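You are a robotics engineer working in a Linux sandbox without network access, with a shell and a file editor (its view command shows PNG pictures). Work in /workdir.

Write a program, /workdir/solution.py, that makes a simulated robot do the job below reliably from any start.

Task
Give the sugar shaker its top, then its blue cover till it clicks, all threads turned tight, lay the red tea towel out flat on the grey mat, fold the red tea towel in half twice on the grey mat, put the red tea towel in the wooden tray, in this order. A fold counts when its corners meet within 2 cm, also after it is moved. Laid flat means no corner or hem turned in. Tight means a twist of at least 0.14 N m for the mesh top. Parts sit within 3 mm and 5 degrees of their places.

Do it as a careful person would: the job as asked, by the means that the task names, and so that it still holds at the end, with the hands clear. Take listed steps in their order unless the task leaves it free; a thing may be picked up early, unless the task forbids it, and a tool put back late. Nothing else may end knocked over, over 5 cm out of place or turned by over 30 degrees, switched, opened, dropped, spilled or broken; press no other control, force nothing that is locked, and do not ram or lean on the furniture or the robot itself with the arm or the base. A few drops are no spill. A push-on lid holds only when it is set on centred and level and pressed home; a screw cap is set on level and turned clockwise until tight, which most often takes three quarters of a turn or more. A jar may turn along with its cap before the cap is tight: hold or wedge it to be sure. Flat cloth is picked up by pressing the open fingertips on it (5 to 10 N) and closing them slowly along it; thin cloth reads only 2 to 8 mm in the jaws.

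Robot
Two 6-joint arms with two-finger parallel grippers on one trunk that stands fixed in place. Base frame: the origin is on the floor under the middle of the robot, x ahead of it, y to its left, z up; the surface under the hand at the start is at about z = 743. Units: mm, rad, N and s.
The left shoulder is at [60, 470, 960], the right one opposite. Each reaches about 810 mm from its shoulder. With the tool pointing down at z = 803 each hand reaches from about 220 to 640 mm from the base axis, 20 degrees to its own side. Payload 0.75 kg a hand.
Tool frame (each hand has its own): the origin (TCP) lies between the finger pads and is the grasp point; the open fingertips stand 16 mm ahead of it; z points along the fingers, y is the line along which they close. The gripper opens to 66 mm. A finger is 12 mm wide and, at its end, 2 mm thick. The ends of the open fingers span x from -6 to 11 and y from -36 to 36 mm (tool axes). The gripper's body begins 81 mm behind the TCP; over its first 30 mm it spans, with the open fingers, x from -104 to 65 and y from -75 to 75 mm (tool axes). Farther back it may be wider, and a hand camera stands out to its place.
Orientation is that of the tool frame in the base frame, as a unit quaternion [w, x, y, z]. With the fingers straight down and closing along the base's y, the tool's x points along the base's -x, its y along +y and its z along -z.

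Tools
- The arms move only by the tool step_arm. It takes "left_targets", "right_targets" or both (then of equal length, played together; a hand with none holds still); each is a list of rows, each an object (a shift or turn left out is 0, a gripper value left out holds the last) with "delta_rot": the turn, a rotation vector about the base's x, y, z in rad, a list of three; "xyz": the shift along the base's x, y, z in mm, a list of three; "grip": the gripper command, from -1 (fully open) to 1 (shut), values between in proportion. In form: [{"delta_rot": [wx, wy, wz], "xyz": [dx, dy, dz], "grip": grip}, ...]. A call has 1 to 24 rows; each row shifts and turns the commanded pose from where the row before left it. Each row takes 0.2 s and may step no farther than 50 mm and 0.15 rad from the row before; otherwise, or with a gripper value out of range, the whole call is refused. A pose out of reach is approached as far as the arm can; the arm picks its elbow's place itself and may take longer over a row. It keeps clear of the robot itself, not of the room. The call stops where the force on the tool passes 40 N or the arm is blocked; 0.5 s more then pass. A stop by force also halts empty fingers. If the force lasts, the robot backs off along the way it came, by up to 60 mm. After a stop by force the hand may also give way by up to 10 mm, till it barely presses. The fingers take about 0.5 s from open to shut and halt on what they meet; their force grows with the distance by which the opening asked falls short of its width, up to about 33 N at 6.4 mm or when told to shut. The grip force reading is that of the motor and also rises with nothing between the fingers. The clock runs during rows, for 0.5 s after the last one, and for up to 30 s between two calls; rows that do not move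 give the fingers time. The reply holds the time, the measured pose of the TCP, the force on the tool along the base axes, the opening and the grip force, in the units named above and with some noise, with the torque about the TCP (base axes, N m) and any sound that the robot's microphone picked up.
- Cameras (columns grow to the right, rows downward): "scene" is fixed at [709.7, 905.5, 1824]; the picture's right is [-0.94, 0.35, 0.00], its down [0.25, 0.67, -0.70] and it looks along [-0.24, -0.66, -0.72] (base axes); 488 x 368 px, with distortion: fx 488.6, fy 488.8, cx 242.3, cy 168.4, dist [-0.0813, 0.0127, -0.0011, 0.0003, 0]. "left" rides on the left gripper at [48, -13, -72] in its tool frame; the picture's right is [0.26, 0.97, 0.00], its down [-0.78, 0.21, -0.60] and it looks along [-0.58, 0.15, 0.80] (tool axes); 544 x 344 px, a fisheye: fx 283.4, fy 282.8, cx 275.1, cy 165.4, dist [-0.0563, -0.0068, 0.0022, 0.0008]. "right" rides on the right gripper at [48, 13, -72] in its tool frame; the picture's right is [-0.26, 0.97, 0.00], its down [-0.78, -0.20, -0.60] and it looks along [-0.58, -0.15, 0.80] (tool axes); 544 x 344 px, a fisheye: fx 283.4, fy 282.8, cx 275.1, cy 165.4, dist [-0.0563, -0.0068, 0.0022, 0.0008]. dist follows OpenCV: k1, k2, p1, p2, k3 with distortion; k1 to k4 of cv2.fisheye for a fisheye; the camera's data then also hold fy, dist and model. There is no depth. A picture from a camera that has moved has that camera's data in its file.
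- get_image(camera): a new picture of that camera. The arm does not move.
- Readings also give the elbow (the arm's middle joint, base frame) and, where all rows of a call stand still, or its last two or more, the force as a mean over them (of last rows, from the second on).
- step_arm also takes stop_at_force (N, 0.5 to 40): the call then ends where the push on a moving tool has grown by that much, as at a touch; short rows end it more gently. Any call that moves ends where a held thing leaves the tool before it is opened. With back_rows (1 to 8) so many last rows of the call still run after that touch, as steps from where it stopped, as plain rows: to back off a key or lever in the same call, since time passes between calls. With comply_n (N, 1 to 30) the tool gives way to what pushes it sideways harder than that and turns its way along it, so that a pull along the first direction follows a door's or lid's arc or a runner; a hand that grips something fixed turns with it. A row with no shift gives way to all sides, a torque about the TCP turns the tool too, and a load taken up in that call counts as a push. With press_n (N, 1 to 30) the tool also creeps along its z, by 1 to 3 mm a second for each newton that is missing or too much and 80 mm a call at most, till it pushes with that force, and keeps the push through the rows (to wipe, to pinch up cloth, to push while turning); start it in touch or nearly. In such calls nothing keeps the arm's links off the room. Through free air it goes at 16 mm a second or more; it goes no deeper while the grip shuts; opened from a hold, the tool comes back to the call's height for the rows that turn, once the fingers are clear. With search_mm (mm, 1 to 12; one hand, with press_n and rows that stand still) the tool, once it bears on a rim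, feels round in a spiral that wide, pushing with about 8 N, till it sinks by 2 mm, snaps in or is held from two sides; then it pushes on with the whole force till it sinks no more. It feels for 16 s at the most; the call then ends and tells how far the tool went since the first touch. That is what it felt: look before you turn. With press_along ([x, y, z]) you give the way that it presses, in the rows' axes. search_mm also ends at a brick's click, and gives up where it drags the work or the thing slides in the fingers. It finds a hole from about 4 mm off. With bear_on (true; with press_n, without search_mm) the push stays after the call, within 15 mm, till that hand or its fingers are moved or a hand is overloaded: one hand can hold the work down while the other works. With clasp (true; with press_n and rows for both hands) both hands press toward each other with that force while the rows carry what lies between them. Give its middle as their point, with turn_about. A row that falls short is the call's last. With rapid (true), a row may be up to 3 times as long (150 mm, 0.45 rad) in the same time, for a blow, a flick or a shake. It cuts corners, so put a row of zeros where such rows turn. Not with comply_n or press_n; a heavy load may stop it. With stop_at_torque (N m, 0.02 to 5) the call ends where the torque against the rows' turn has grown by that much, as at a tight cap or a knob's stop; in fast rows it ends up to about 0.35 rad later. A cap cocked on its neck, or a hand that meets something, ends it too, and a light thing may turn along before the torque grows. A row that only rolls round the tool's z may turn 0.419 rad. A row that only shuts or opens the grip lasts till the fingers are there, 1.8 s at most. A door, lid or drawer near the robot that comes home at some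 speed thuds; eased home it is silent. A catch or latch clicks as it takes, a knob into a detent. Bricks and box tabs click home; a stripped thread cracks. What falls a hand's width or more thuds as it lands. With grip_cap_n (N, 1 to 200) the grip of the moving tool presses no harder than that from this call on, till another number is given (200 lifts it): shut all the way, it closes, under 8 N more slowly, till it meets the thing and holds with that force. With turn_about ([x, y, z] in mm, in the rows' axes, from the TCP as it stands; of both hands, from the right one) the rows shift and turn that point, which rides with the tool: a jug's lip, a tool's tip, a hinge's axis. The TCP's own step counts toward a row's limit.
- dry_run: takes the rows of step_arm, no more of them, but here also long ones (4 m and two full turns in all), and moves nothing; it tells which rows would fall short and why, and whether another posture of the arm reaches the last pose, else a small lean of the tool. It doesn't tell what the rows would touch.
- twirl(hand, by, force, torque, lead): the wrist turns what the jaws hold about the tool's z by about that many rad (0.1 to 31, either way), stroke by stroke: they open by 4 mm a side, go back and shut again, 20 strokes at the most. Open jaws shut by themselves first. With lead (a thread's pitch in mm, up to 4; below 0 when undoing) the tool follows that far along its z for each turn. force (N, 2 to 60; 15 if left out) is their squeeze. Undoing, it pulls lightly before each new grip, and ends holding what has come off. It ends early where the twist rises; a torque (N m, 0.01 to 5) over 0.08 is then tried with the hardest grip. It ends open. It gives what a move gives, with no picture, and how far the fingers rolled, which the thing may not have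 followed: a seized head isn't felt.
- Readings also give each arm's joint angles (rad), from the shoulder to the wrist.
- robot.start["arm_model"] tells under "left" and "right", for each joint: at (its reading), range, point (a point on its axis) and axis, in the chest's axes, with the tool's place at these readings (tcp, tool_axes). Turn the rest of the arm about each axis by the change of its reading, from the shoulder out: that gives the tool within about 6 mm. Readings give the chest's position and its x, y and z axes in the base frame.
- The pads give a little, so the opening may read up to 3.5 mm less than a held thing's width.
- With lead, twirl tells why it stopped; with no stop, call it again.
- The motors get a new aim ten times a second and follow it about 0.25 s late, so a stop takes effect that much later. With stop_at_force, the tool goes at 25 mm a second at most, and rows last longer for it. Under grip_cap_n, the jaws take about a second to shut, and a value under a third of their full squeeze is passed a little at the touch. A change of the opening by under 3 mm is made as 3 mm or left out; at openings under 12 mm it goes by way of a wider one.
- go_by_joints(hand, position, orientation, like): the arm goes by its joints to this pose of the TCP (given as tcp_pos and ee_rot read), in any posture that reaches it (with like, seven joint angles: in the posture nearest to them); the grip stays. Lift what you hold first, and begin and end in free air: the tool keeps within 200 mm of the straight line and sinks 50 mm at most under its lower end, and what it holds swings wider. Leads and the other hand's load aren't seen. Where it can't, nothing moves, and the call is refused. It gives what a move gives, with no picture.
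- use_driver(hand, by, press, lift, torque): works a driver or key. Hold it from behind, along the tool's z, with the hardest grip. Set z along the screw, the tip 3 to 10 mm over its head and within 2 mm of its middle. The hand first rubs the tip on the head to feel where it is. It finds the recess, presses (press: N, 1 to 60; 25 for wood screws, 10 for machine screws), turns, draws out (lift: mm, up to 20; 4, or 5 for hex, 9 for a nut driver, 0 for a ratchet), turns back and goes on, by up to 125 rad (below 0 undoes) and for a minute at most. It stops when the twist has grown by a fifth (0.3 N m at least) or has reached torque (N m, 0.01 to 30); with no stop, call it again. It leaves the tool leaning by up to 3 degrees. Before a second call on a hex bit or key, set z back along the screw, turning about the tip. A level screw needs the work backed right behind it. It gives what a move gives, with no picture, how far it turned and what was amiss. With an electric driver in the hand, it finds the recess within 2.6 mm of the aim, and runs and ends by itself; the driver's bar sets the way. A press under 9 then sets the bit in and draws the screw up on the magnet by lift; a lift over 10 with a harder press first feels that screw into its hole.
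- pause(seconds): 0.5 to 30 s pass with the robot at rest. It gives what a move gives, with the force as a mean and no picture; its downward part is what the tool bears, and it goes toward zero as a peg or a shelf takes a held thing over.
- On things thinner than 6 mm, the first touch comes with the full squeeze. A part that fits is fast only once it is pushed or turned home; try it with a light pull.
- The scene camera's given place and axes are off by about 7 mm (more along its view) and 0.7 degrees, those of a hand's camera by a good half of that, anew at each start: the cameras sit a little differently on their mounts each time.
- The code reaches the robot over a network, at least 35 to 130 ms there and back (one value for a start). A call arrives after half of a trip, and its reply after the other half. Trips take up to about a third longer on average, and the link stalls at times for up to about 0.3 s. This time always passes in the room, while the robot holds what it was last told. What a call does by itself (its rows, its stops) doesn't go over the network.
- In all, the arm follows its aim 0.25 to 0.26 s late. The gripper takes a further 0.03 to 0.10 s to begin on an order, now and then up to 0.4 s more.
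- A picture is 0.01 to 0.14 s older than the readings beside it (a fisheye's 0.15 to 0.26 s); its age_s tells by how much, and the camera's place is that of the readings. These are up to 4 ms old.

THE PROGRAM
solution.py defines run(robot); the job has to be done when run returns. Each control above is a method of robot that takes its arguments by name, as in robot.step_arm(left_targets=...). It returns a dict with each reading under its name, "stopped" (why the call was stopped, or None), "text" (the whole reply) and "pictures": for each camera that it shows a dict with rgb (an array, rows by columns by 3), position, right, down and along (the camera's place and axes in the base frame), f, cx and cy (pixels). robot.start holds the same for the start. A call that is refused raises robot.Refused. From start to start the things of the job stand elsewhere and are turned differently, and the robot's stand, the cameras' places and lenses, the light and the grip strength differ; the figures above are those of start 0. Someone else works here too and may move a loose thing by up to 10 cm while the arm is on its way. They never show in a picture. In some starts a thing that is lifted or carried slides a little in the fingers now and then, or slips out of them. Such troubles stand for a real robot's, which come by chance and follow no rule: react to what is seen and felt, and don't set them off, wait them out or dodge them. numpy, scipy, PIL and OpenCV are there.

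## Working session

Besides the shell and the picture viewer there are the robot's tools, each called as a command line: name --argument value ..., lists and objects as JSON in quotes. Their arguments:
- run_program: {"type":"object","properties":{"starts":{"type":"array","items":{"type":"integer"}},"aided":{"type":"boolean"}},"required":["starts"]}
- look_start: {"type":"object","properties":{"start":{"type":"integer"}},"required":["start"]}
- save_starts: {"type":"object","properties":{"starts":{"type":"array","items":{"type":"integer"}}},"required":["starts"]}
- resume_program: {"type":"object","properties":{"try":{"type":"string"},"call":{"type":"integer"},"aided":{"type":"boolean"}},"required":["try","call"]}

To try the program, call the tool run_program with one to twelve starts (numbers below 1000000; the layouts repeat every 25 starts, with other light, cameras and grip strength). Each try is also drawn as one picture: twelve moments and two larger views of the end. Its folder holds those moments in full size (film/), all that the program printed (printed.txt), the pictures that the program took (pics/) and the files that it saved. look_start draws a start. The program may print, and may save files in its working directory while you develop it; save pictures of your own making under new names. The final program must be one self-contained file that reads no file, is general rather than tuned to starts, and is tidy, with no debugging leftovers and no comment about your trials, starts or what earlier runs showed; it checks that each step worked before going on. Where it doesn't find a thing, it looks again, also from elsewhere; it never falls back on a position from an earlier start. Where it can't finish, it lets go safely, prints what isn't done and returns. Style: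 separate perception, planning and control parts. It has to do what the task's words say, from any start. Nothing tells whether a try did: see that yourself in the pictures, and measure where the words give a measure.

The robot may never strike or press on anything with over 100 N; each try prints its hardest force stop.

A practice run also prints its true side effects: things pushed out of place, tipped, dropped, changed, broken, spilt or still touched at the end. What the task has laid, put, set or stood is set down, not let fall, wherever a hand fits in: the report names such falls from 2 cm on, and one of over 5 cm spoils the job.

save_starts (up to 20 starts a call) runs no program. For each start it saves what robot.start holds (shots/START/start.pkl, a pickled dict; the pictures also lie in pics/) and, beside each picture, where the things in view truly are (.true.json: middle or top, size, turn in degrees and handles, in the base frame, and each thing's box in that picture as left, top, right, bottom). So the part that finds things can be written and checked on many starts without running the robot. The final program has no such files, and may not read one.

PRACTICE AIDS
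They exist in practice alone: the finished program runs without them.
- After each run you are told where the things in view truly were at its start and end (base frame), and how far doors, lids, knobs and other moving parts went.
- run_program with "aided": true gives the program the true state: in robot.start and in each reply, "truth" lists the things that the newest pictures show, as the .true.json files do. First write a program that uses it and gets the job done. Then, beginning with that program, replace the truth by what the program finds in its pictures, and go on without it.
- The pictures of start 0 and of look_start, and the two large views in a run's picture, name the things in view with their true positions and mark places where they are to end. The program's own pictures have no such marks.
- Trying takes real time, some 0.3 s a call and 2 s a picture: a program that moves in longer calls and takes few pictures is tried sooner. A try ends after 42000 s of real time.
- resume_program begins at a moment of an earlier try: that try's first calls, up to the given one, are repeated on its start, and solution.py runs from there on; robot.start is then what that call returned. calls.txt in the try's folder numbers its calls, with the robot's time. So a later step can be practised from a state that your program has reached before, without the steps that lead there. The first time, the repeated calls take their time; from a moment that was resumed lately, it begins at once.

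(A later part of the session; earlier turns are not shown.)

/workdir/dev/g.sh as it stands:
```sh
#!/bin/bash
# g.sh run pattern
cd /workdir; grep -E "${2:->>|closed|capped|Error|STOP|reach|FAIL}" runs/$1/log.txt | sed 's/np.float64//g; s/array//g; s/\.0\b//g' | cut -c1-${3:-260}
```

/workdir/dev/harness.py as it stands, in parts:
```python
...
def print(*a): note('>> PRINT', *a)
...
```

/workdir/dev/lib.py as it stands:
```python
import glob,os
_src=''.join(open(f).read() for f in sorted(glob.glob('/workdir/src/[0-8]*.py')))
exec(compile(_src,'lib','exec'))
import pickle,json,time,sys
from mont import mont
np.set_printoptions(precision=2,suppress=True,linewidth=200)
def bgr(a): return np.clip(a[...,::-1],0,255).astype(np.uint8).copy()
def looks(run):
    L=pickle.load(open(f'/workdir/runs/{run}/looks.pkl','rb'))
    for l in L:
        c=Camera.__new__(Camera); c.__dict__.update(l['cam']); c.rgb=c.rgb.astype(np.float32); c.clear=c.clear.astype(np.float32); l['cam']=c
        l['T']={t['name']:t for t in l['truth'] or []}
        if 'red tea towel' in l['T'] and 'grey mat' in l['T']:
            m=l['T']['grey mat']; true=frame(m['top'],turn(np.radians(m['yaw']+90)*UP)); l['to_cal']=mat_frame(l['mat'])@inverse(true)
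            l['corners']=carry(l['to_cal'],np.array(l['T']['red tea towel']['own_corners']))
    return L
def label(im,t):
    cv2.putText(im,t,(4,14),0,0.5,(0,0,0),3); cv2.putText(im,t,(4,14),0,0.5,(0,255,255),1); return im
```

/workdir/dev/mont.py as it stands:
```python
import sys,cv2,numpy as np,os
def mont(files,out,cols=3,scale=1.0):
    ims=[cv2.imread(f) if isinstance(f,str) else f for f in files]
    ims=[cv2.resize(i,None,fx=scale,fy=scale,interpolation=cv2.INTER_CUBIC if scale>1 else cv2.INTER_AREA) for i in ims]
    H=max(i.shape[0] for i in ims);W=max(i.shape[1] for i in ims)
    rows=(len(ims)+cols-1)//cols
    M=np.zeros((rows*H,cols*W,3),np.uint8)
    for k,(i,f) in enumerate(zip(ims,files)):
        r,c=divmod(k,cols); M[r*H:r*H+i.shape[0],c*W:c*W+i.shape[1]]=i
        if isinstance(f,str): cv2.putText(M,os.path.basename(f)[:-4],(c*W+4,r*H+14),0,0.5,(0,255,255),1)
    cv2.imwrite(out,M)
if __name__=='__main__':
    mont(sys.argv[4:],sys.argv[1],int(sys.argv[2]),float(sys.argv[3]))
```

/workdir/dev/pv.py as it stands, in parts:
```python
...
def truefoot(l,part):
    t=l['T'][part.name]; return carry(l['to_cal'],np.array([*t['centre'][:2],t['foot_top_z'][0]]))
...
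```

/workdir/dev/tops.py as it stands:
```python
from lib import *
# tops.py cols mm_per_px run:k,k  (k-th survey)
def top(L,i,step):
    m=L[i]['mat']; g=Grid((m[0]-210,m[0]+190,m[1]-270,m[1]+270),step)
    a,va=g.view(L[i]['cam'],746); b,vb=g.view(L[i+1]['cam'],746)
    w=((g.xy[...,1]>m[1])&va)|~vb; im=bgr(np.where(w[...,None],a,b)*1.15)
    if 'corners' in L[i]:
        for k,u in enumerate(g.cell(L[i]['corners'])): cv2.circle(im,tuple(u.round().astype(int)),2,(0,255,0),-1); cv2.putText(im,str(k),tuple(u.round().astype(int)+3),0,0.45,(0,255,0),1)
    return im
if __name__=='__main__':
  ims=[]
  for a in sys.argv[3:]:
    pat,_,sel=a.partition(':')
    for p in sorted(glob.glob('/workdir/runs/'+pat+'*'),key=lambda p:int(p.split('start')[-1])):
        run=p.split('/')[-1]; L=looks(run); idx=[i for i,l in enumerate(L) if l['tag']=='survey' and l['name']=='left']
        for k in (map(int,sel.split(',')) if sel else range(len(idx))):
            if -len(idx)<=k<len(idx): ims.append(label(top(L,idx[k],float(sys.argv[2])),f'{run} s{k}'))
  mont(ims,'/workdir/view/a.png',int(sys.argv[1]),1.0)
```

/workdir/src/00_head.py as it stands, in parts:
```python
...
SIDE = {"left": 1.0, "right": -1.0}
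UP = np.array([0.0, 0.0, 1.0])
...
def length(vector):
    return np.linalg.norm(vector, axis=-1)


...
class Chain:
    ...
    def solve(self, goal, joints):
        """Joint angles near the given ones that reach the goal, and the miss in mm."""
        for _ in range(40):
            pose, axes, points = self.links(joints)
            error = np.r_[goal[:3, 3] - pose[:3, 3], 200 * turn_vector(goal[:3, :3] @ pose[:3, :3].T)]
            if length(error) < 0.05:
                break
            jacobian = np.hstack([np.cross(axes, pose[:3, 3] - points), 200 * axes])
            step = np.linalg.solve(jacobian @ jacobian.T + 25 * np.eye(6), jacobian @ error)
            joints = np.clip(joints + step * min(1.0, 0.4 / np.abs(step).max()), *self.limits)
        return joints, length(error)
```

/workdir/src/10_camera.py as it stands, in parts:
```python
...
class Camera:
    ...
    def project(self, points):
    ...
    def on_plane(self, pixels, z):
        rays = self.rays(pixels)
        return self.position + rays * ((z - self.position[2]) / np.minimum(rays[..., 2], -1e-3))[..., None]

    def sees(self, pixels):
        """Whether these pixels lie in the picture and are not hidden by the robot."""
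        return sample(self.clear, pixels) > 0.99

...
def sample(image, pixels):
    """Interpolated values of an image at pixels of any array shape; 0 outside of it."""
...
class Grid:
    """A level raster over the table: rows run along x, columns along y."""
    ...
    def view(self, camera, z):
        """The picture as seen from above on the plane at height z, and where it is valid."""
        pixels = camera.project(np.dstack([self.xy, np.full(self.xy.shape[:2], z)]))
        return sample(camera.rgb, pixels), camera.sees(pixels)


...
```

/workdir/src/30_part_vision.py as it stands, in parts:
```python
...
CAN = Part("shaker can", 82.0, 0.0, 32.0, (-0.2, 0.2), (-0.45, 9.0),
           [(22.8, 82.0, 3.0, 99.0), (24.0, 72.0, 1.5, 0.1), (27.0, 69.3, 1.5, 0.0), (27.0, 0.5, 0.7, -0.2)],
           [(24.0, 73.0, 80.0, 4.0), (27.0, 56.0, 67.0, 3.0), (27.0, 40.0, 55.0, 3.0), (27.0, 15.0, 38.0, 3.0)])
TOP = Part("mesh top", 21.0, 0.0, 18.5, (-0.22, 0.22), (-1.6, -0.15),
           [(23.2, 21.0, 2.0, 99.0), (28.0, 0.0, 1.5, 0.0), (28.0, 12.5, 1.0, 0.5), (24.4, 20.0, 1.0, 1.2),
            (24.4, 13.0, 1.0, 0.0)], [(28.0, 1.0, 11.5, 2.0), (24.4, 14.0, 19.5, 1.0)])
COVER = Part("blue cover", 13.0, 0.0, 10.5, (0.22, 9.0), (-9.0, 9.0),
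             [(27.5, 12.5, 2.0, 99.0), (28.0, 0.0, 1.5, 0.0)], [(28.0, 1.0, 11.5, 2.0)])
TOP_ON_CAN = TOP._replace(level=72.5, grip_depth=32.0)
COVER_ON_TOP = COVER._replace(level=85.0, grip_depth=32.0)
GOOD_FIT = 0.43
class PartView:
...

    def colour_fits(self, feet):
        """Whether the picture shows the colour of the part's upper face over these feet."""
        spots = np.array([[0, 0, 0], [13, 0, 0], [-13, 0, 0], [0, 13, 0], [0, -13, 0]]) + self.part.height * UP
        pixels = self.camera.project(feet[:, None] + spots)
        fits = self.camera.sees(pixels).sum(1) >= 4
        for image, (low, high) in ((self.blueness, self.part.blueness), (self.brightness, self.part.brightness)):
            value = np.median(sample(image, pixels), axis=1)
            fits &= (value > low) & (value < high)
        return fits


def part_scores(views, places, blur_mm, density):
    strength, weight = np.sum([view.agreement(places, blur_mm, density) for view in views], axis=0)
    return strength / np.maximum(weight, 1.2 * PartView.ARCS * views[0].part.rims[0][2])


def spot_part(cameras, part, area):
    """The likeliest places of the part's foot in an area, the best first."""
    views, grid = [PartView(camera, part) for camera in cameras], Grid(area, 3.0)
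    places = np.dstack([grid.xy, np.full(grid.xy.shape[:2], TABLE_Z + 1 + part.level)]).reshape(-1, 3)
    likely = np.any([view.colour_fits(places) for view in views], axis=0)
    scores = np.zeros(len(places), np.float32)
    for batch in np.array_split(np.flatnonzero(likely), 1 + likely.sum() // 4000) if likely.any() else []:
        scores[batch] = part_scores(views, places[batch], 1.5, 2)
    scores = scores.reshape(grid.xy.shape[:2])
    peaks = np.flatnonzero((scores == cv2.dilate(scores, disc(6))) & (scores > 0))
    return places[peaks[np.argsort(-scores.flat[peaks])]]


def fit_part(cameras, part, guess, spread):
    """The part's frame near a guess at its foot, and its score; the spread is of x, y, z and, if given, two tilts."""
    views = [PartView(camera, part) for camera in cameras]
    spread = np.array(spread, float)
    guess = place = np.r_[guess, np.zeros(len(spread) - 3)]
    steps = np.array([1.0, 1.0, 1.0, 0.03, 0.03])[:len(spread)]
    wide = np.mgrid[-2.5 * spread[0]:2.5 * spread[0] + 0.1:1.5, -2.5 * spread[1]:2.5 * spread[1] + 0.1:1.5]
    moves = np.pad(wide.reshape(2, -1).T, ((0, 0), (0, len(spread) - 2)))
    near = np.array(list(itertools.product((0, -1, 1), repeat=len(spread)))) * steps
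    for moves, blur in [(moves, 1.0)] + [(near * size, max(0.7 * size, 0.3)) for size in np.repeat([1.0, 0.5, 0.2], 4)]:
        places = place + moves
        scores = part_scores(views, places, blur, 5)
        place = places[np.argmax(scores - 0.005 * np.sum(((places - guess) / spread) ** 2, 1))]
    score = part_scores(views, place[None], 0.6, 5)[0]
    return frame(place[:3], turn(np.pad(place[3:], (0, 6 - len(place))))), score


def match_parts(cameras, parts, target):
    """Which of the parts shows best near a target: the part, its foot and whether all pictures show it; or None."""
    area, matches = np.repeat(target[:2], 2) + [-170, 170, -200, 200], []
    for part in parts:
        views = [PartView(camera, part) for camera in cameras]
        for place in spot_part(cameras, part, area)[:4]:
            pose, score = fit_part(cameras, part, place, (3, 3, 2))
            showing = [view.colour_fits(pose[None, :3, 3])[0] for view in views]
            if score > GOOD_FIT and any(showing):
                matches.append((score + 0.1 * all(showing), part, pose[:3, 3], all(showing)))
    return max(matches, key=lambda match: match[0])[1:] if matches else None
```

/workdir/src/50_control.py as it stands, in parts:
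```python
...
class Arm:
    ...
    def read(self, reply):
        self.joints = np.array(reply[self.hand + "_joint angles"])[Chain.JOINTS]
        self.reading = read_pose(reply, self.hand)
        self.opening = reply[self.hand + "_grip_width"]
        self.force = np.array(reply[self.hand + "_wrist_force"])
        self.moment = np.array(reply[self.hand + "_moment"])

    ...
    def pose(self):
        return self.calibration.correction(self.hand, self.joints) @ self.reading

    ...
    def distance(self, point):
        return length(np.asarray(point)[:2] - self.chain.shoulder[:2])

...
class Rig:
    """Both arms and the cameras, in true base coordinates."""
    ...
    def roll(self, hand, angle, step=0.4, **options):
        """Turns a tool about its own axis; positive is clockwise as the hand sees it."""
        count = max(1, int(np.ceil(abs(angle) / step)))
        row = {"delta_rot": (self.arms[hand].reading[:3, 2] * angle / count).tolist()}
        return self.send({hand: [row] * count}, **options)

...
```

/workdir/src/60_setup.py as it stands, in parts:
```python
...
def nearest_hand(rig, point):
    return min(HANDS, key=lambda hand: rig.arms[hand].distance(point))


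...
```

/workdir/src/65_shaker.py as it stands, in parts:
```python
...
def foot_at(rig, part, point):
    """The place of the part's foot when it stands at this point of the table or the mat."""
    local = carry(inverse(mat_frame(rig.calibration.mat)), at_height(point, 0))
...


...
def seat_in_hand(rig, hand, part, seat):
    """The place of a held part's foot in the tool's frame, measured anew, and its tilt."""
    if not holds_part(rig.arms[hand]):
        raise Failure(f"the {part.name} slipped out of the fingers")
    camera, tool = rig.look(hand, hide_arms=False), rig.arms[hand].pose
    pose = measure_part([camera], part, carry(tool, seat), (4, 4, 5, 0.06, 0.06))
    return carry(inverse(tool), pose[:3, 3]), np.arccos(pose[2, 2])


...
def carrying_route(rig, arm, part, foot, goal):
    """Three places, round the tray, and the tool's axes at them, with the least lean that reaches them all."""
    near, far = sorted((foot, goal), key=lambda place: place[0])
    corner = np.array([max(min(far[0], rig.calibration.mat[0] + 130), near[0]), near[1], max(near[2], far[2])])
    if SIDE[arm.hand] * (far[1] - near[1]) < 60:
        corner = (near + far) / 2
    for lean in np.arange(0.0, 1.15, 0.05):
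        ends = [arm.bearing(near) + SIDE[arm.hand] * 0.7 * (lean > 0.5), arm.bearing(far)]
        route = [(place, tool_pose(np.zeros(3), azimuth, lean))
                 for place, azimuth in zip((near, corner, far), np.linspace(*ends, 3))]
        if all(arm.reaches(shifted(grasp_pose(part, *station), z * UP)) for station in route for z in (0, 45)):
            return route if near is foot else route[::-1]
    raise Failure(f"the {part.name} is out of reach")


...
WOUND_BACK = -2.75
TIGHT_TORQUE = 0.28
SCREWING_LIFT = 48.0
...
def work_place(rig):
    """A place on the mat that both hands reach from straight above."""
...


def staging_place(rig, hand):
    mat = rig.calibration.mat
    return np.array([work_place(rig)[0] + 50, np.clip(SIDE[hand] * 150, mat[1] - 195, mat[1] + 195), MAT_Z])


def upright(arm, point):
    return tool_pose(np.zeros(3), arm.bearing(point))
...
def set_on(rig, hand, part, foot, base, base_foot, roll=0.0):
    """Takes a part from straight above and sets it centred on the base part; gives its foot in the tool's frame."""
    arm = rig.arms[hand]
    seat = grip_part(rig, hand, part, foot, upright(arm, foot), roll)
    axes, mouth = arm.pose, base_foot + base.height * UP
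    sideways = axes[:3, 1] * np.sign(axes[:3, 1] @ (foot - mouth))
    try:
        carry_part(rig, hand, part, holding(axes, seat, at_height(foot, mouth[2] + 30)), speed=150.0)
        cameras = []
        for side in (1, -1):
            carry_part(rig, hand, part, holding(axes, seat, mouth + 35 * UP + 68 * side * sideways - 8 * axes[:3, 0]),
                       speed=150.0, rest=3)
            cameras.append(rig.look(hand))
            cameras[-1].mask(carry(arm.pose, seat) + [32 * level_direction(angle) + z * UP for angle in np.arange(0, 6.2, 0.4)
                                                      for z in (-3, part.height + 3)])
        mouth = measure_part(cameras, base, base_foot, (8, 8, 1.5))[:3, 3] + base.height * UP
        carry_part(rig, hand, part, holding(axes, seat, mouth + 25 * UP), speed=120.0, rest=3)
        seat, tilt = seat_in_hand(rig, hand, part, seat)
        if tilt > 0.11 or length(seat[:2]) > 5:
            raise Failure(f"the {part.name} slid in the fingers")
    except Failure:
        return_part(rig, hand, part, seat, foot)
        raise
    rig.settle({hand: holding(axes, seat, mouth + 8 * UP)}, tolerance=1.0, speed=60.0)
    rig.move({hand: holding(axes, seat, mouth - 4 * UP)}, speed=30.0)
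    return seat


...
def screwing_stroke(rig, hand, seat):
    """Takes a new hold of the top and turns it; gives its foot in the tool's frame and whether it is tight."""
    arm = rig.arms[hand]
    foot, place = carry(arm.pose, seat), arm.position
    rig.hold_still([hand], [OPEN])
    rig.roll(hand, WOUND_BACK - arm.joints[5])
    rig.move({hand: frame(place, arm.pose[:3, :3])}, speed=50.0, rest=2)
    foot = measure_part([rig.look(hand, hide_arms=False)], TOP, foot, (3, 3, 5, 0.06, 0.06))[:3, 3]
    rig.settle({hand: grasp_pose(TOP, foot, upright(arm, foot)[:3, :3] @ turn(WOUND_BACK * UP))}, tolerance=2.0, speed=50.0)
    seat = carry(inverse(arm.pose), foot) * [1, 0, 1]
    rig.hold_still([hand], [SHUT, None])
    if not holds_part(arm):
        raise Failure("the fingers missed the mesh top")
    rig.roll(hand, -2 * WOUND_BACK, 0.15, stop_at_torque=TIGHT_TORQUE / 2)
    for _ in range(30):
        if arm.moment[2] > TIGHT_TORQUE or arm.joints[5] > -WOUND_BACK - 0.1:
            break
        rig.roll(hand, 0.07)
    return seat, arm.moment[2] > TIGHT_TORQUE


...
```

View /workdir/view/a.png

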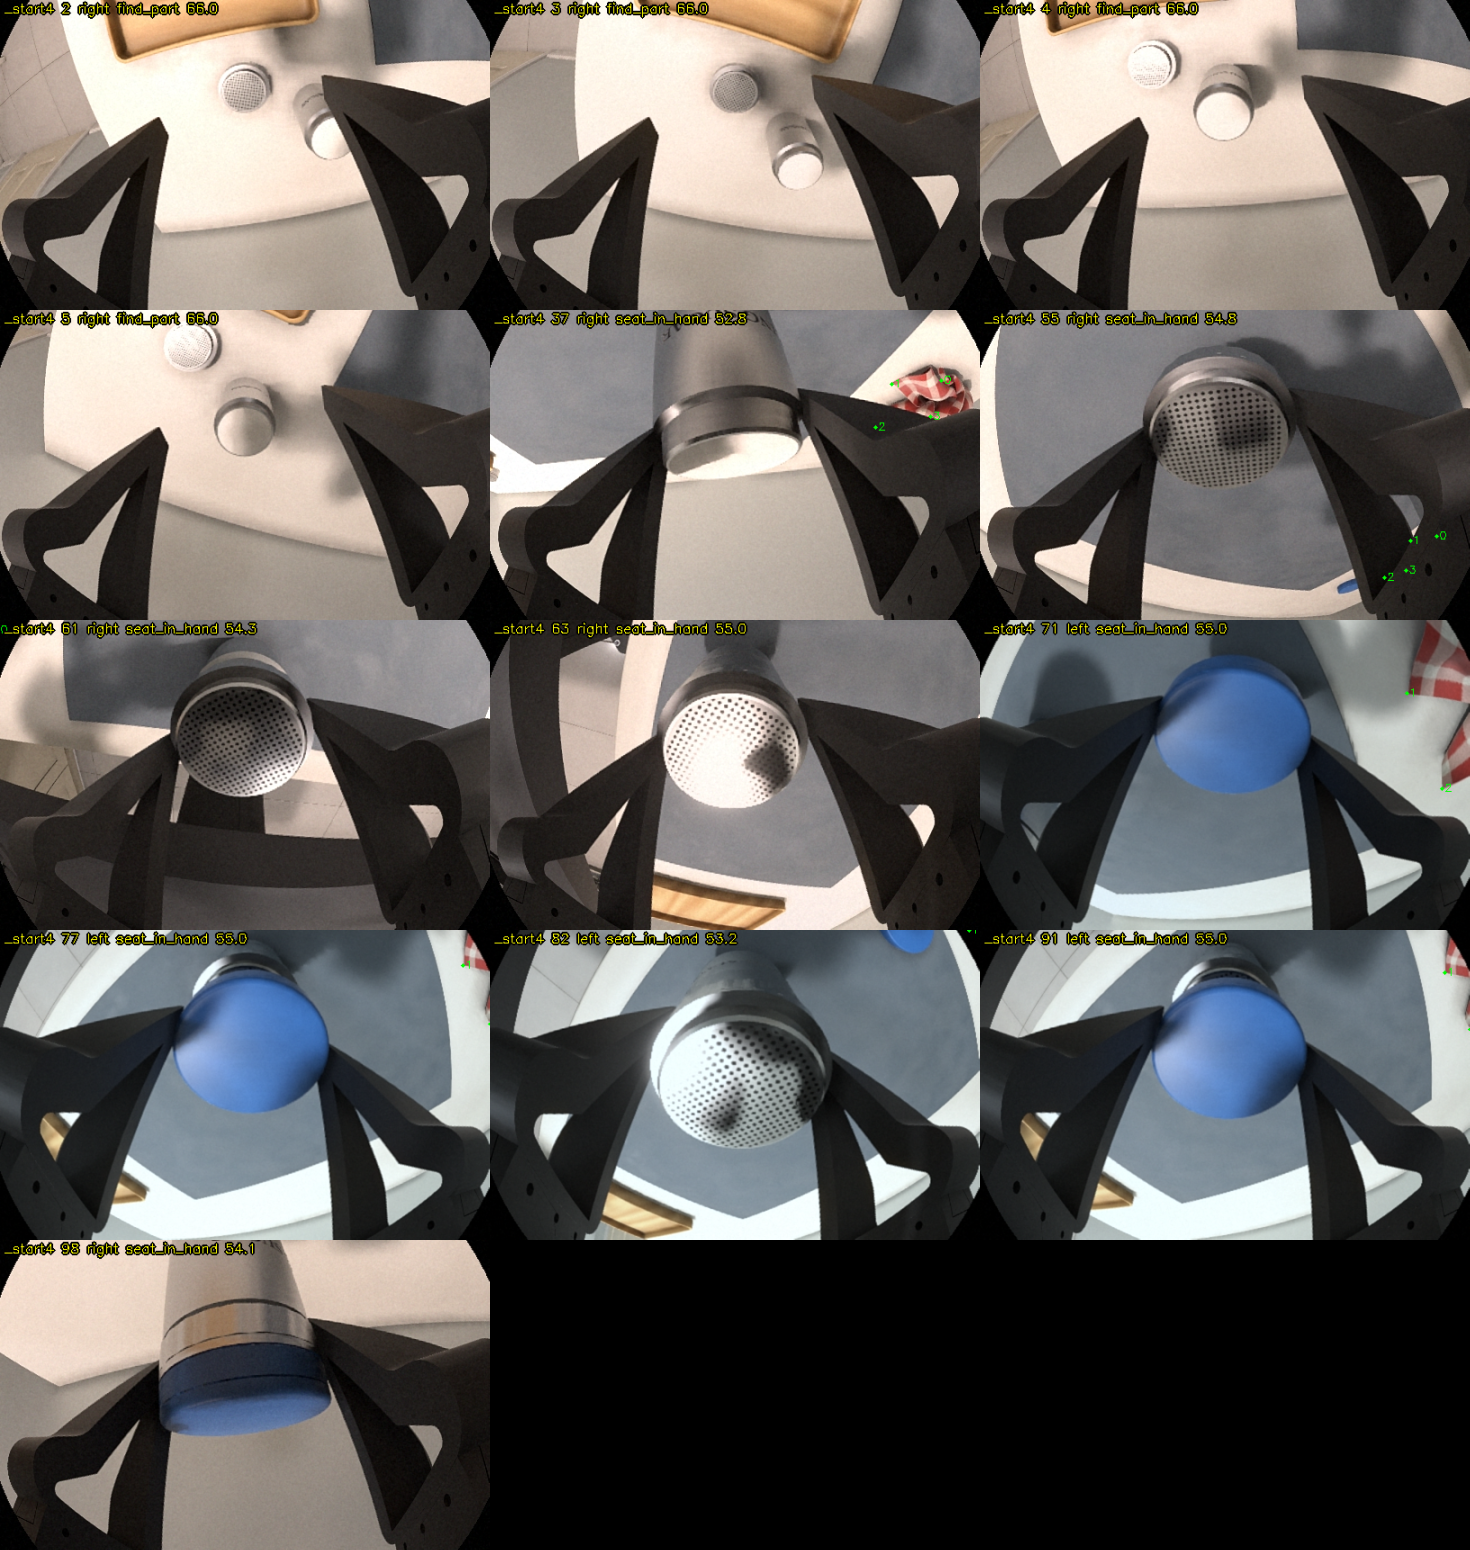

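```bash
cd /workdir; python3 - <<'EOF'
p='src/30_part_vision.py'; s=open(p).read()
a=s.index('    def colour_fits'); b=s.index('def part_scores')
s=s[:a]+'''    def face(self, feet):
        """For each foot: whether the part's upper face is in view, has its hue, and has its usual brightness."""
        spots = np.array([[0, 0, 0], [13, 0, 0], [-13, 0, 0], [0, 13, 0], [0, -13, 0]]) + self.part.height * UP
        pixels = self.camera.project(feet[:, None] + spots)
        tests = [self.camera.sees(pixels).sum(1) >= 4]
        for image, (low, high) in ((self.blueness, self.part.blueness), (self.brightness, self.part.brightness)):
            value = np.median(sample(image, pixels), axis=1)
            tests.append(tests[-1] & (value > low) & (value < high))
        return np.array(tests)


'''+s[b:]
s=s.replace("likely = np.any([view.colour_fits(places) for view in views], axis=0)","_, likely, usual = np.any([view.face(places) for view in views], axis=0)")
s=s.replace("    scores = scores.reshape(grid.xy.shape[:2])\n","    scores = (scores + 0.06 * usual).reshape(grid.xy.shape[:2])\n")
s=s.replace('''            showing = [view.colour_fits(pose[None, :3, 3])[0] for view in views]
            if score > GOOD_FIT and any(showing):
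                matches.append((score + 0.1 * all(showing), part, pose[:3, 3], all(showing)))
''','''            in_view, hue, usual = np.mean([view.face(pose[None, :3, 3])[:, 0] for view in views], axis=0)
            if hue > 0 and score + 0.08 * (usual - 0.4) > GOOD_FIT:
                matches.append((score + 0.1 * (in_view + usual), part, pose[:3, 3], in_view == 1))
''')
s=s.replace('''    wide = np.mgrid[-2.5 * spread[0]:2.5 * spread[0] + 0.1:1.5, -2.5 * spread[1]:2.5 * spread[1] + 0.1:1.5]
    moves = np.pad(wide.reshape(2, -1).T, ((0, 0), (0, len(spread) - 2)))
''','''    reaches = [np.arange(-int(2.5 * size / step), int(2.5 * size / step) + 1) * step
               for size, step in zip(spread, (1.5, 1.5, 3.0, 1.0, 1.0))]
    moves = np.array(list(itertools.product(*reaches)))
''')
open(p,'w').write(s)
p='src/65_shaker.py'; s=open(p).read()
s=s.replace('''    corner = np.array([max(min(far[0], rig.calibration.mat[0] + 130), near[0]), near[1], max(near[2], far[2])])
    if SIDE[arm.hand] * (far[1] - near[1]) < 60:
        corner = (near + far) / 2
''','''    mat = rig.calibration.mat
    corner = np.array([min(far[0], mat[0] + 160), mat[1] + SIDE[arm.hand] * 205, max(near[2], far[2])])
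    if (far[1] - corner[1]) * (near[1] - corner[1]) > 0:
        corner = (near + far) / 2
''')
s=s.replace("Three places, round the tray, and","Three places, round what lies beside the mat, and")
s=s.replace("(4, 4, 5, 0.06, 0.06)","(4, 4, 5, 0.04, 0.04)").replace("(3, 3, 5, 0.06, 0.06)","(3, 3, 5, 0.04, 0.04)")
s=s.replace("tilt > 0.11","tilt > 0.14")
s=s.replace("TIGHT_TORQUE = 0.28","TIGHT_TORQUE = 0.3").replace("rig.roll(hand, 0.07)","rig.roll(hand, 0.03)").replace("for _ in range(30):\n        if arm.moment","for _ in range(40):\n        if arm.moment")
open(p,'w').write(s)
EOF
cd dev; cat > p6.py <<'EOF'
from lib import *
from pv import truefoot
np.set_printoptions(precision=0)
for run in sys.argv[1:]:
    L=looks(run); idx=[i for i,l in enumerate(L) if l['tag'] in ('find_part',)][::2]; out=[]
    for i in idx:
        cams=[L[i]['cam'],L[i+1]['cam']]; l=L[i]
        tgt=cams[0].on_plane(cams[0].centre,740.)-[60,0,0]
        for parts in ([CAN],[TOP],[COVER],[CAN,TOP_ON_CAN],[COVER_ON_TOP,TOP_ON_CAN,CAN]):
            m=match_parts(cams,parts,tgt)
            if m is None: continue
            e=length(m[1]-truefoot(l,m[0]))
            if e>6: out.append(f"{i}:{len(parts)}{m[0].name[-3:]}{m[0].level:.0f} BAD{e:.0f} {m[2]}")
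            elif len(parts)==1: out.append(f"{i}:{m[0].name[-3:]}{'' if m[2] else '?'}")
    print(run[-7:],' '.join(out),flush=True)
EOF
time python3 p6.py 034_start4 034_start3 034_start6 033_start13 033_start19; python3 - <<'EOF'
from lib import *
# reachability of all routes
import types
bad=0
for s in range(25):
    st=pickle.load(open(f'/workdir/shots/{s}/start.pkl','rb')); T={t['name']:t for t in json.load(open(f'/workdir/shots/{s}/pics/000_scene.true.json'))['things']}
    rig=Rig(types.SimpleNamespace(start=st)); rig.calibration.mat=np.r_[T['grey mat']['top'][:2],0]; o=[]
    for part,home,goal in ((CAN,CAN,work_place(rig)),(TOP,TOP,staging_place(rig,'right')),(COVER,COVER,staging_place(rig,'left')),(COVER_ON_TOP,CAN,work_place(rig))):
        if home.name not in T: continue
        f=foot_at(rig,part,T[home.name]['centre']); arm=rig.arms[nearest_hand(rig,f)]
        try: o.append(f"{np.arccos(-carrying_route(rig,arm,part,f,foot_at(rig,part,goal))[0][1][2,2]):.2f}/{arm.distance(f):.0f}")
        except Failure: o.append(f'FAIL/{arm.distance(f):.0f}')
    print(s,*o,end=' | ')
EOF
```

```text
_start4 2:can? 2:top 4:can 8:ver 12:1ver0 BAD10 False 16:1can0 BAD117 False 16:top? 16:2top72 BAD114 False 16:3top72 BAD114 False 18:ver 24:top 26:1top0 BAD786 False 28:ver? 31:can? 31:top 33:can 38:can 45:ver 51:top 67:ver 78:ver 85:1can0 BAD14 False 85:ver
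_start3 2:can 2:top? 8:top? 10:top 15:top 17:top 33:ver
_start6 2:can 2:top 8:top 24:ver
start13 1:can 1:top 5:can 5:top 10:top 13:1can0 BAD557 False 13:2top72 BAD147 False 13:3top72 BAD147 False
start19 1:can 8:can 12:top 29:ver
0 0.00/557 0.35/644 0.70/703 0.00/557 | 1 0.35/654 0.20/596 0.60/690 0.40/654 | 2 0.45/674 0.00/572 0.65/698 0.50/674 | 3 0.00/574 0.10/600 0.55/682 0.00/574 | 4 0.10/603 0.00/558 0.15/559 0.15/603 | 5 0.15/607 0.00/566 0.45/661 0.15/607 | 6 0.10/601 0.00/577 0.10/542 0.10/601 | 7 0.45/669 0.05/595 0.10/538 0.45/669 | 8 0.40/665 0.00/558 0.25/575 0.45/665 | 9 0.00/562 0.30/642 0.25/634 0.00/562 | 10 0.30/637 0.35/646 0.25/574 0.30/637 | 11 0.00/577 0.00/547 0.10/553 0.00/577 | 12 0.50/680 0.20/573 0.65/693 0.50/680 | 13 0.15/595 0.85/714 0.80/636 0.20/595 | 14 0.00/582 0.00/563 0.70/703 0.00/582 | 15 0.35/651 0.15/614 0.20/571 0.35/651 | 16 0.45/667 0.05/591 0.15/550 0.45/667 | 17 0.40/661 0.00/541 0.60/691 0.40/661 | 18 0.50/683 0.00/568 0.35/647 0.50/683 | 19 0.20/601 0.60/686 0.60/686 0.25/601 | 20 0.50/678 0.15/617 0.10/559 0.50/678 | 21 0.05/588 0.20/617 0.50/676 0.05/588 | 22 0.55/687 0.00/553 0.45/667 0.55/687 | 23 0.25/629 0.20/603 0.50/671 0.25/629 | 24 0.70/715 0.20/573 0.65/698 0.70/715 | 
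real	4m52.158s
user	4m49.081s
sys	0m10.367s
```

```bash
cd /workdir/dev; python3 tops.py 6 2.0 009_start; for s in 0 1 2 3 4 5 6 7; do echo "== $s"; ./g.sh 009_start$s 'SURVEY|FAIL |< catch' 150 | cut -c1-140; done
```

```text
== 0
[58 86s] < catch_lowest_corner span 358 l:w2 tip[ 391.    -0.2 1307.8] r:w2 tip[361.8  54.8 975.2] d [[228, 43, 249, 365], [125, 304, 97, 35
[75 108s] < catch_lowest_corner span 456 l:w2 tip[322.8   4.7 879.4] r:w2 tip[ 389.5    0.3 1311.1] d [[152, 20, 289, 410], [391, 457, 181, 
[82 122s] SURVEY 66680 [233.6 449.7] 127.3 hems 0  own [[546, 56, 744], [321, 157, 744], [522, -159, 744], [342, -291, 752]] top 778 open 0.
[109 171s] < catch_lowest_corner span 432 l:w2 tip[382.6  60.4 905.2] r:w2.7 tip[ 391.7    0.4 1307. ] d [[127, 33, 298, 386], [357, 433, 13
[126 194s] < catch_lowest_corner span 438 l:w2 tip[ 390.    -1.6 1307.3] r:w1.6 tip[453.   20.7 897.1] d [[237, 26, 344, 445], [185, 402, 11
[133 207s] SURVEY 66760 [236.6 440.7] 117.1 hems 1  own [[534, 12, 744], [299, 164, 757], [520, -121, 744], [340, -277, 744]] top 778 open 0
[155 250s] SURVEY 43788 [403.3 178.3] 107.8 hems 0  own [[423, 79, 745], [540, 106, 783], [478, 118, 749], [283, -88, 745]] top 798 open 0.3
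[182 300s] < catch_lowest_corner span 393 l:w2.7 tip[ 391.3   -0.2 1308.2] r:w2 tip[323.1 -18.6 942.9] d [[181, 33, 315, 396], [217, 364, 13
[199 323s] < catch_lowest_corner span 440 l:w1.6 tip[327.2  14.7 895.2] r:w2 tip[ 391.4   -0.7 1310.5] d [[91, 27, 253, 398], [370, 440, 176
[206 336s] SURVEY 68276 [245.1 465.9] 137.1 hems 0  own [[543, 55, 745], [329, 175, 751], [506, -149, 744], [323, -293, 744]] top 774 open 0
== 1
[52 72s] < catch_lowest_corner span 303 l:w4 tip[ 390.4    1.1 1308.1] r:w2 tip[ 407.2   41.7 1027.5] d [[128, 45, 255, 315], [194, 301, 59,
[69 94s] < catch_lowest_corner span 406 l:w2 tip[453.  -18.2 929.6] r:w2 tip[ 390.1   -0.3 1309.6] d [[82, 26, 217, 361], [344, 410, 175, 32
[76 108s] SURVEY 68772 [443.6 251.5] 131.2 hems 3  own [[544, 124, 744], [324, 266, 744], [480, -64, 745], [325, -178, 744]] top 777 open 0.
[99 153s] SURVEY 104056 [279.7 430. ] 38.8 hems 5  own [[551, 211, 744], [274, 217, 744], [317, -161, 747], [548, -119, 744]] top 777 open 0
[114 188s] FAIL the fingers closed beside the towel
[119 197s] SURVEY 105080 [277.5 433.9] 33.4 hems 5  own [[535, 219, 744], [258, 208, 743], [301, -163, 744], [548, -114, 745]] top 775 open 
[142 246s] SURVEY 118628 [437.  294.6] 24.4 hems 8  own [[579, 237, 747], [314, 237, 744], [288, -159, 744], [569, -173, 755]] top 757 open 
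== 2
[52 78s] < catch_lowest_corner span 349 l:w1.7 tip[ 391.1   -2.  1306.7] r:w2 tip[435.7  54.1 986.7] d [[249, 80, 241, 352], [112, 269, 101,
[69 101s] < catch_lowest_corner span 424 l:w1.7 tip[464.8 -13.8 911.5] r:w2 tip[ 390.3    0.2 1311.3] d [[153, 20, 181, 387], [328, 425, 228
[76 114s] SURVEY 67816 [448.5 255.5] 113.9 hems 6  own [[469, 54, 752], [332, 145, 744], [529, -154, 746], [284, -287, 744]] top 780 open 0.
[98 156s] SURVEY 108112 [288.5 421.2] 37.2 hems 4  own [[312, 141, 744], [559, 90, 745], [588, -257, 744], [343, -253, 744]] top 765 open 0.
[115 194s] FAIL the towel slipped out of the fingers
[120 202s] SURVEY 71508 [441.1 234.1] 101.3 hems 0  own [[505, 260, 741], [566, 206, 741], [524, -94, 744], [417, 168, 744]] top 809 open 0.
[147 251s] < catch_lowest_corner span 381 l:w3.5 tip[ 391.5    0.2 1309.6] r:w1.7 tip[359.   35.2 950.8] d [[9, 164, 385, 302], [355, 211, 2
[164 273s] < catch_lowest_corner span 410 l:w2 tip[404.2 -26.7 921.6] r:w1.7 tip[ 391.9    0.4 1307.2] d [[38, 59, 370, 256], [415, 366, 26,
[171 285s] SURVEY 59752 [211.2 442.3] 128.1 hems 0  own [[308, 171, 747], [479, 50, 744], [347, -262, 754], [454, -135, 750]] top 780 open 0
== 3
[53 74s] < catch_lowest_corner span 386 l:w2.4 tip[ 390.3   -1.4 1308.7] r:w1.8 tip[437.5  31.5 947.3] d [[236, 39, 346, 445], [135, 336, 80
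[70 98s] < catch_lowest_corner span 372 l:w1.5 tip[331.3  54.3 962.6] r:w1.8 tip[ 391.4   -1.  1310.6] d [[163, 24, 151, 291], [263, 381, 23
[87 120s] < catch_lowest_corner span 429 l:w1.5 tip[ 391.2   -1.7 1306.3] r:w1.5 tip[448.2  17.1 904.2] d [[244, 22, 331, 438], [166, 389, 1
[94 132s] SURVEY 61748 [450.1 227.6] 127.2 hems 0  own [[523, -23, 744], [316, 167, 751], [484, -158, 766], [310, -278, 744]] top 777 open 0
[124 178s] < catch_lowest_corner span 461 l:w1.8 tip[345.3  17.8 872.1] r:w2.4 tip[ 391.2    0.8 1310.1] d [[247, 439, 105, 36], [205, 12, 3
[145 208s] < catch_lowest_corner FAILED the hanging towel's lowest corner was missed
[145 208s] FAIL the hanging towel's lowest corner was missed
[150 218s] SURVEY 26864 [200.8 188.1] 64.3 hems 0  own [[406, 40, 750], [365, -65, 758], [447, -21, 755], [475, 19, 766]] top 826 open 0.15
[178 266s] < catch_lowest_corner span 236 l:w3.9 tip[ 390.    -0.1 1311.7] r:w1.5 tip[ 443.9   -9.1 1104.3] d [[238, 207, 86, 118], [47, 43,
[195 292s] < catch_lowest_corner span 418 l:w2.1 tip[446.8 -13.6 914.8] r:w1.5 tip[ 390.2   -0.9 1308.2] d [[370, 255, 37, 89], [41, 162, 42
[202 305s] SURVEY 64996 [245.6 438. ] 129 hems 0  own [[370, -259, 744], [420, -163, 744], [312, 160, 781], [537, 50, 750]] top 781 open 0.5
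[215 325s] FAIL the fingers closed beside the towel
[221 340s] SURVEY 66472 [254.  436.2] 134.3 hems 0  own [[370, -259, 744], [420, -163, 744], [297, 160, 758], [537, 50, 751]] top 777 open 0
== 4
[53 78s] < catch_lowest_corner span 412 l:w2.9 tip[ 389.2   -1.  1308.9] r:w2 tip[350.7  36.8 918.8] d [[221, 35, 339, 416], [204, 395, 143,
[70 100s] < catch_lowest_corner span 408 l:w1.8 tip[466.8 -40.8 929.9] r:w1.8 tip[ 389.4   -0.2 1310.9] d [[137, 30, 165, 375], [315, 415, 2
[77 113s] SURVEY 67224 [253.9 457.3] 143.4 hems 3  own [[541, 22, 756], [323, 166, 744], [525, -117, 745], [309, -292, 758]] top 777 open 0.
[102 168s] SURVEY 102020 [291.1 411.3] 49.7 hems 3  own [[549, 110, 744], [266, 122, 744], [339, -284, 744], [530, -242, 745]] top 777 open 
[124 210s] SURVEY 116548 [428.8 290.1] 24.4 hems 5  own [[571, 127, 744], [293, 145, 744], [262, -246, 744], [523, -263, 744]] top 753 open 
[145 252s] SURVEY 115888 [426.1 291.3] 25 hems 7  own [[582, 124, 744], [305, 140, 744], [268, -249, 744], [524, -266, 744]] top 757 open 0.
== 5
[51 72s] < catch_lowest_corner span 435 l:w2.6 tip[ 391.1    1.3 1310.8] r:w2 tip[330.5  14.5 897.8] d [[172, 24, 370, 441], [267, 435, 144,
[72 104s] < catch_lowest_corner FAILED the hanging towel's lowest corner was missed
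[72 104s] FAIL the hanging towel's lowest corner was missed
[77 114s] SURVEY 27868 [316.8 148. ] 75.2 hems 0  own [[417, -46, 744], [382, 95, 744], [420, -82, 749], [338, -128, 744]] top 804 open 0.2
[94 146s] FAIL the towel slipped out of the fingers
[99 156s] SURVEY 27868 [310.7 148. ] 77.9 hems 0  own [[417, -46, 744], [382, 95, 744], [420, -82, 749], [338, -128, 744]] top 803 open 0.2
[115 184s] FAIL the fingers closed beside the towel
[120 194s] SURVEY 27860 [308.1 147.7] 78.9 hems 0  own [[417, -46, 744], [382, 95, 744], [420, -82, 749], [338, -128, 744]] top 802 open 0.2
[137 226s] FAIL the towel slipped out of the fingers
[142 235s] SURVEY 27676 [305.1 148.5] 77 hems 0  own [[417, -46, 744], [382, 96, 744], [420, -82, 749], [338, -128, 744]] top 802 open 0.2
== 6
[51 77s] < catch_lowest_corner span 440 l:w2.9 tip[ 389.7   -1.8 1308.5] r:w1.9 tip[324.1  18.9 895.6] d [[164, 39, 374, 447], [267, 427, 13
[69 102s] < catch_lowest_corner span 425 l:w1.6 tip[368.3  45.4 910.7] r:w1.9 tip[ 390.     0.2 1310.6] d [[94, 30, 181, 381], [329, 420, 23
[76 115s] SURVEY 66724 [226.9 456.2] 109.4 hems 0  own [[500, 38, 749], [306, 162, 744], [500, -151, 762], [309, -295, 744]] top 777 open 0.
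[103 159s] < catch_lowest_corner span 447 l:w1.9 tip[434.4  35.9 888.8] r:w2.2 tip[ 389.6    0.9 1311.4] d [[277, 421, 59, 28], [181, 31, 38
[120 181s] < catch_lowest_corner span 430 l:w1.9 tip[ 390.3    0.2 1308. ] r:w3.8 tip[451.8 -14.9 906.5] d [[334, 428, 241, 23], [156, 30, 1
[127 194s] SURVEY 72800 [417.7 285.3] 147.2 hems 4  own [[451, -189, 744], [345, -285, 744], [549, 27, 744], [301, 166, 745]] top 773 open 0
[143 226s] FAIL the towel slipped out of the fingers
[148 234s] SURVEY 28708 [286.6 173.9] 88.4 hems 0  own [[379, -83, 744], [401, -8, 744], [395, 184, 743], [361, 73, 744]] top 817 open 0.26
[177 285s] < catch_lowest_corner span 443 l:w2.6 tip[ 390.8    1.7 1310. ] r:w1 tip[340.6   3.5 889.1] d [[151, 88, 418, 447], [332, 365, 84
[194 308s] < catch_lowest_corner span 449 l:w1.9 tip[390.   -9.2 880.8] r:w1 tip[ 391.    -0.7 1309.7] d [[108, 25, 169, 417], [357, 453, 26
[201 321s] SURVEY 66112 [255.4 436.1] 131.2 hems 3  own [[512, 41, 746], [342, 149, 753], [550, -107, 749], [327, -278, 747]] top 781 open 0
== 7
[52 75s] < catch_lowest_corner span 428 l:w4.5 tip[ 390.8    1.1 1310.5] r:w1.8 tip[342.   12.6 902.1] d [[123, 33, 376, 435], [334, 425, 10
[69 97s] < catch_lowest_corner span 444 l:w1.8 tip[452.4 -14.7 891.3] r:w1.8 tip[ 390.8   -0.4 1309.6] d [[129, 36, 180, 408], [346, 445, 24
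[76 111s] SURVEY 62464 [229.  451.9] 111.7 hems 0  own [[444, 46, 744], [295, 178, 744], [527, -114, 746], [306, -280, 755]] top 779 open 0.
[84 123s] FAIL the towel offers no hold within reach
[89 133s] SURVEY 62216 [229.2 453.7] 112.2 hems 0  own [[444, 46, 744], [295, 178, 744], [527, -114, 746], [306, -280, 755]] top 779 open 0.
[97 146s] FAIL the towel offers no hold within reach
[102 155s] SURVEY 62296 [229.2 453.7] 112.6 hems 0  own [[444, 46, 744], [295, 178, 744], [527, -114, 746], [306, -280, 755]] top 779 open 0
[110 168s] FAIL the towel offers no hold within reach
[115 178s] SURVEY 62336 [229.2 453.7] 111.8 hems 0  own [[444, 46, 744], [295, 178, 744], [527, -114, 746], [306, -280, 755]] top 779 open 0
```

View /workdir/view/a.png

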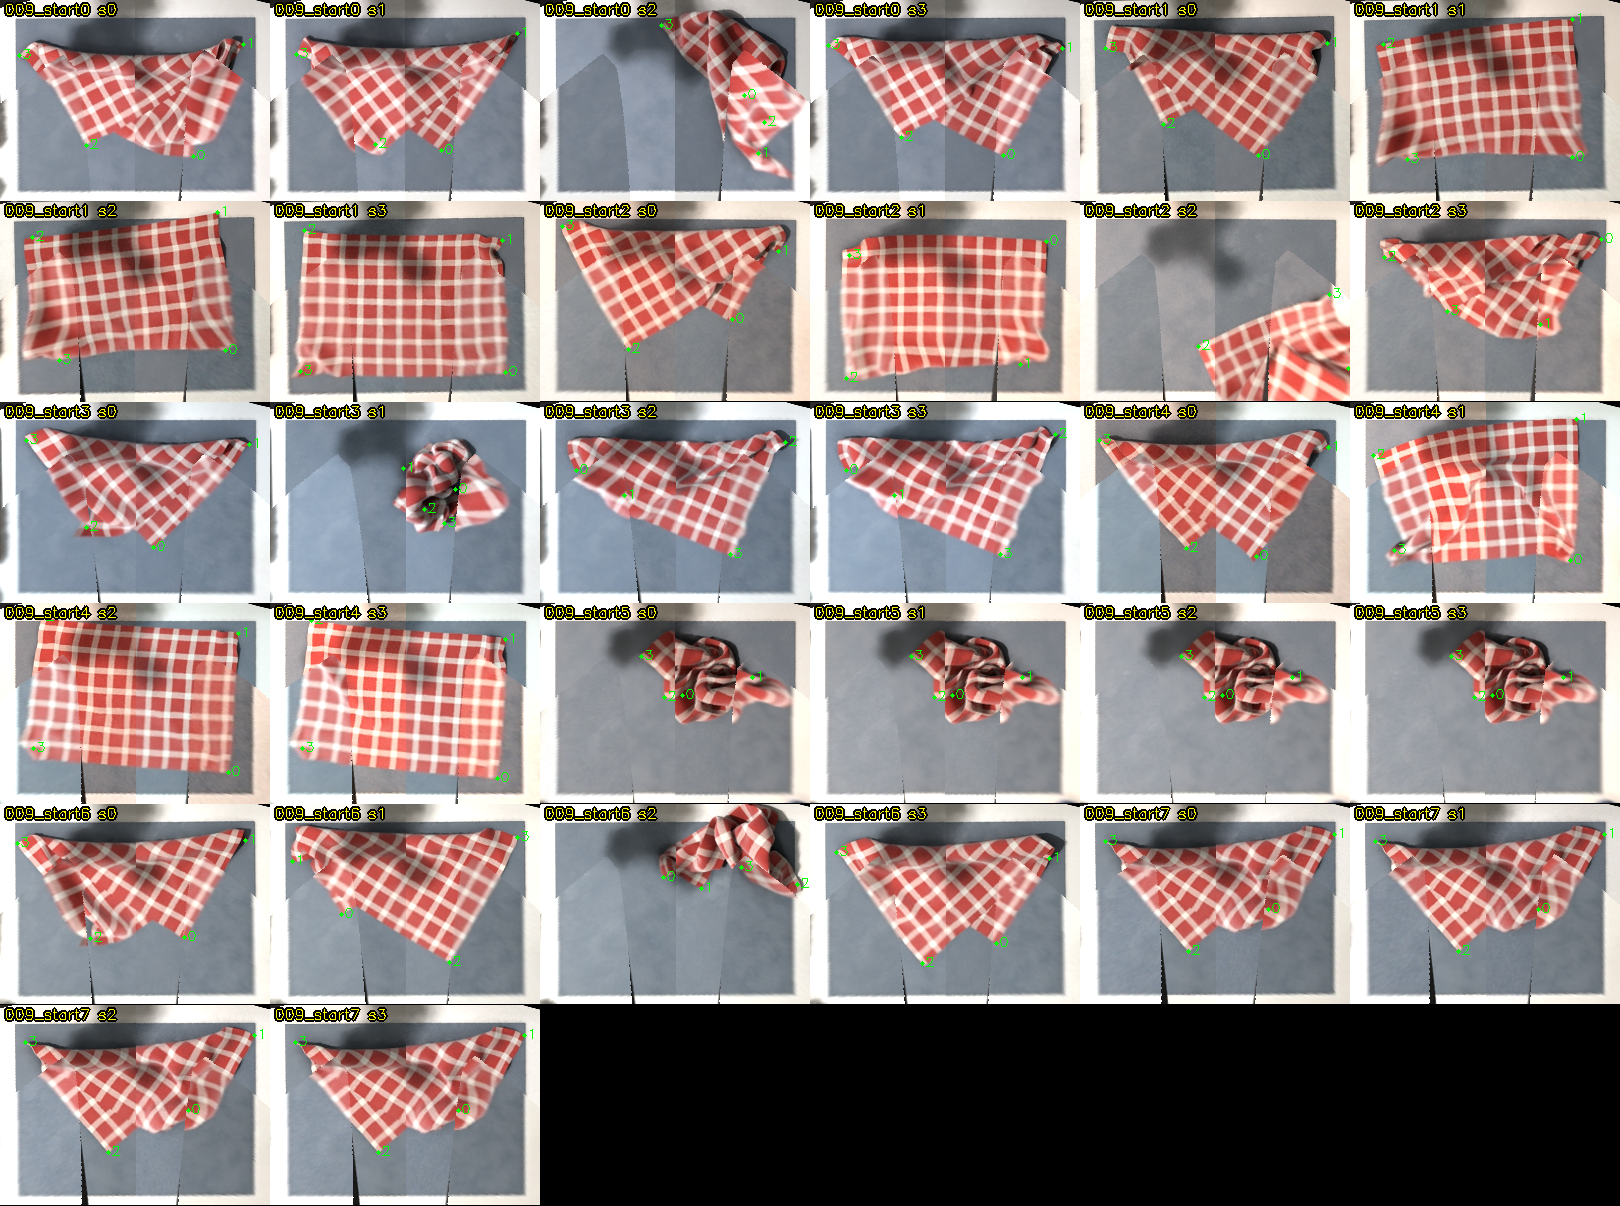

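```bash
cd /workdir/dev; cat > cz.py <<'EOF'
from lib import *
# cz.py run:k ... : zoom on the four true corners in the k-th survey (raw crops from the better camera)
ims=[]
for a in sys.argv[1:]:
    run,sel=a.split(':'); L=looks(run); idx=[i for i,l in enumerate(L) if l['tag']=='survey' and l['name']=='left']
    for k in map(int,sel.split(',')):
        i=idx[k]
        for j,c in enumerate(L[i]['corners']):
            l=L[i] if c[1]>L[i]['mat'][1] else L[i+1]
            g=Grid((c[0]-60,c[0]+60,c[1]-60,c[1]+60),0.5); im=bgr(g.view(l['cam'],746)[0]*1.15); cv2.circle(im,(120,120),2,(0,255,0),-1)
            ims.append(label(im,f"{run[-6:]} s{k} c{j} z{c[2]-743:.0f}"))
mont(ims,'/workdir/view/a.png',8 if len(ims)>4 else 4,0.85)
EOF
python3 cz.py 009_start1:1,3 009_start4:1,2,3 009_start2:1
```

```text
(no output)
```

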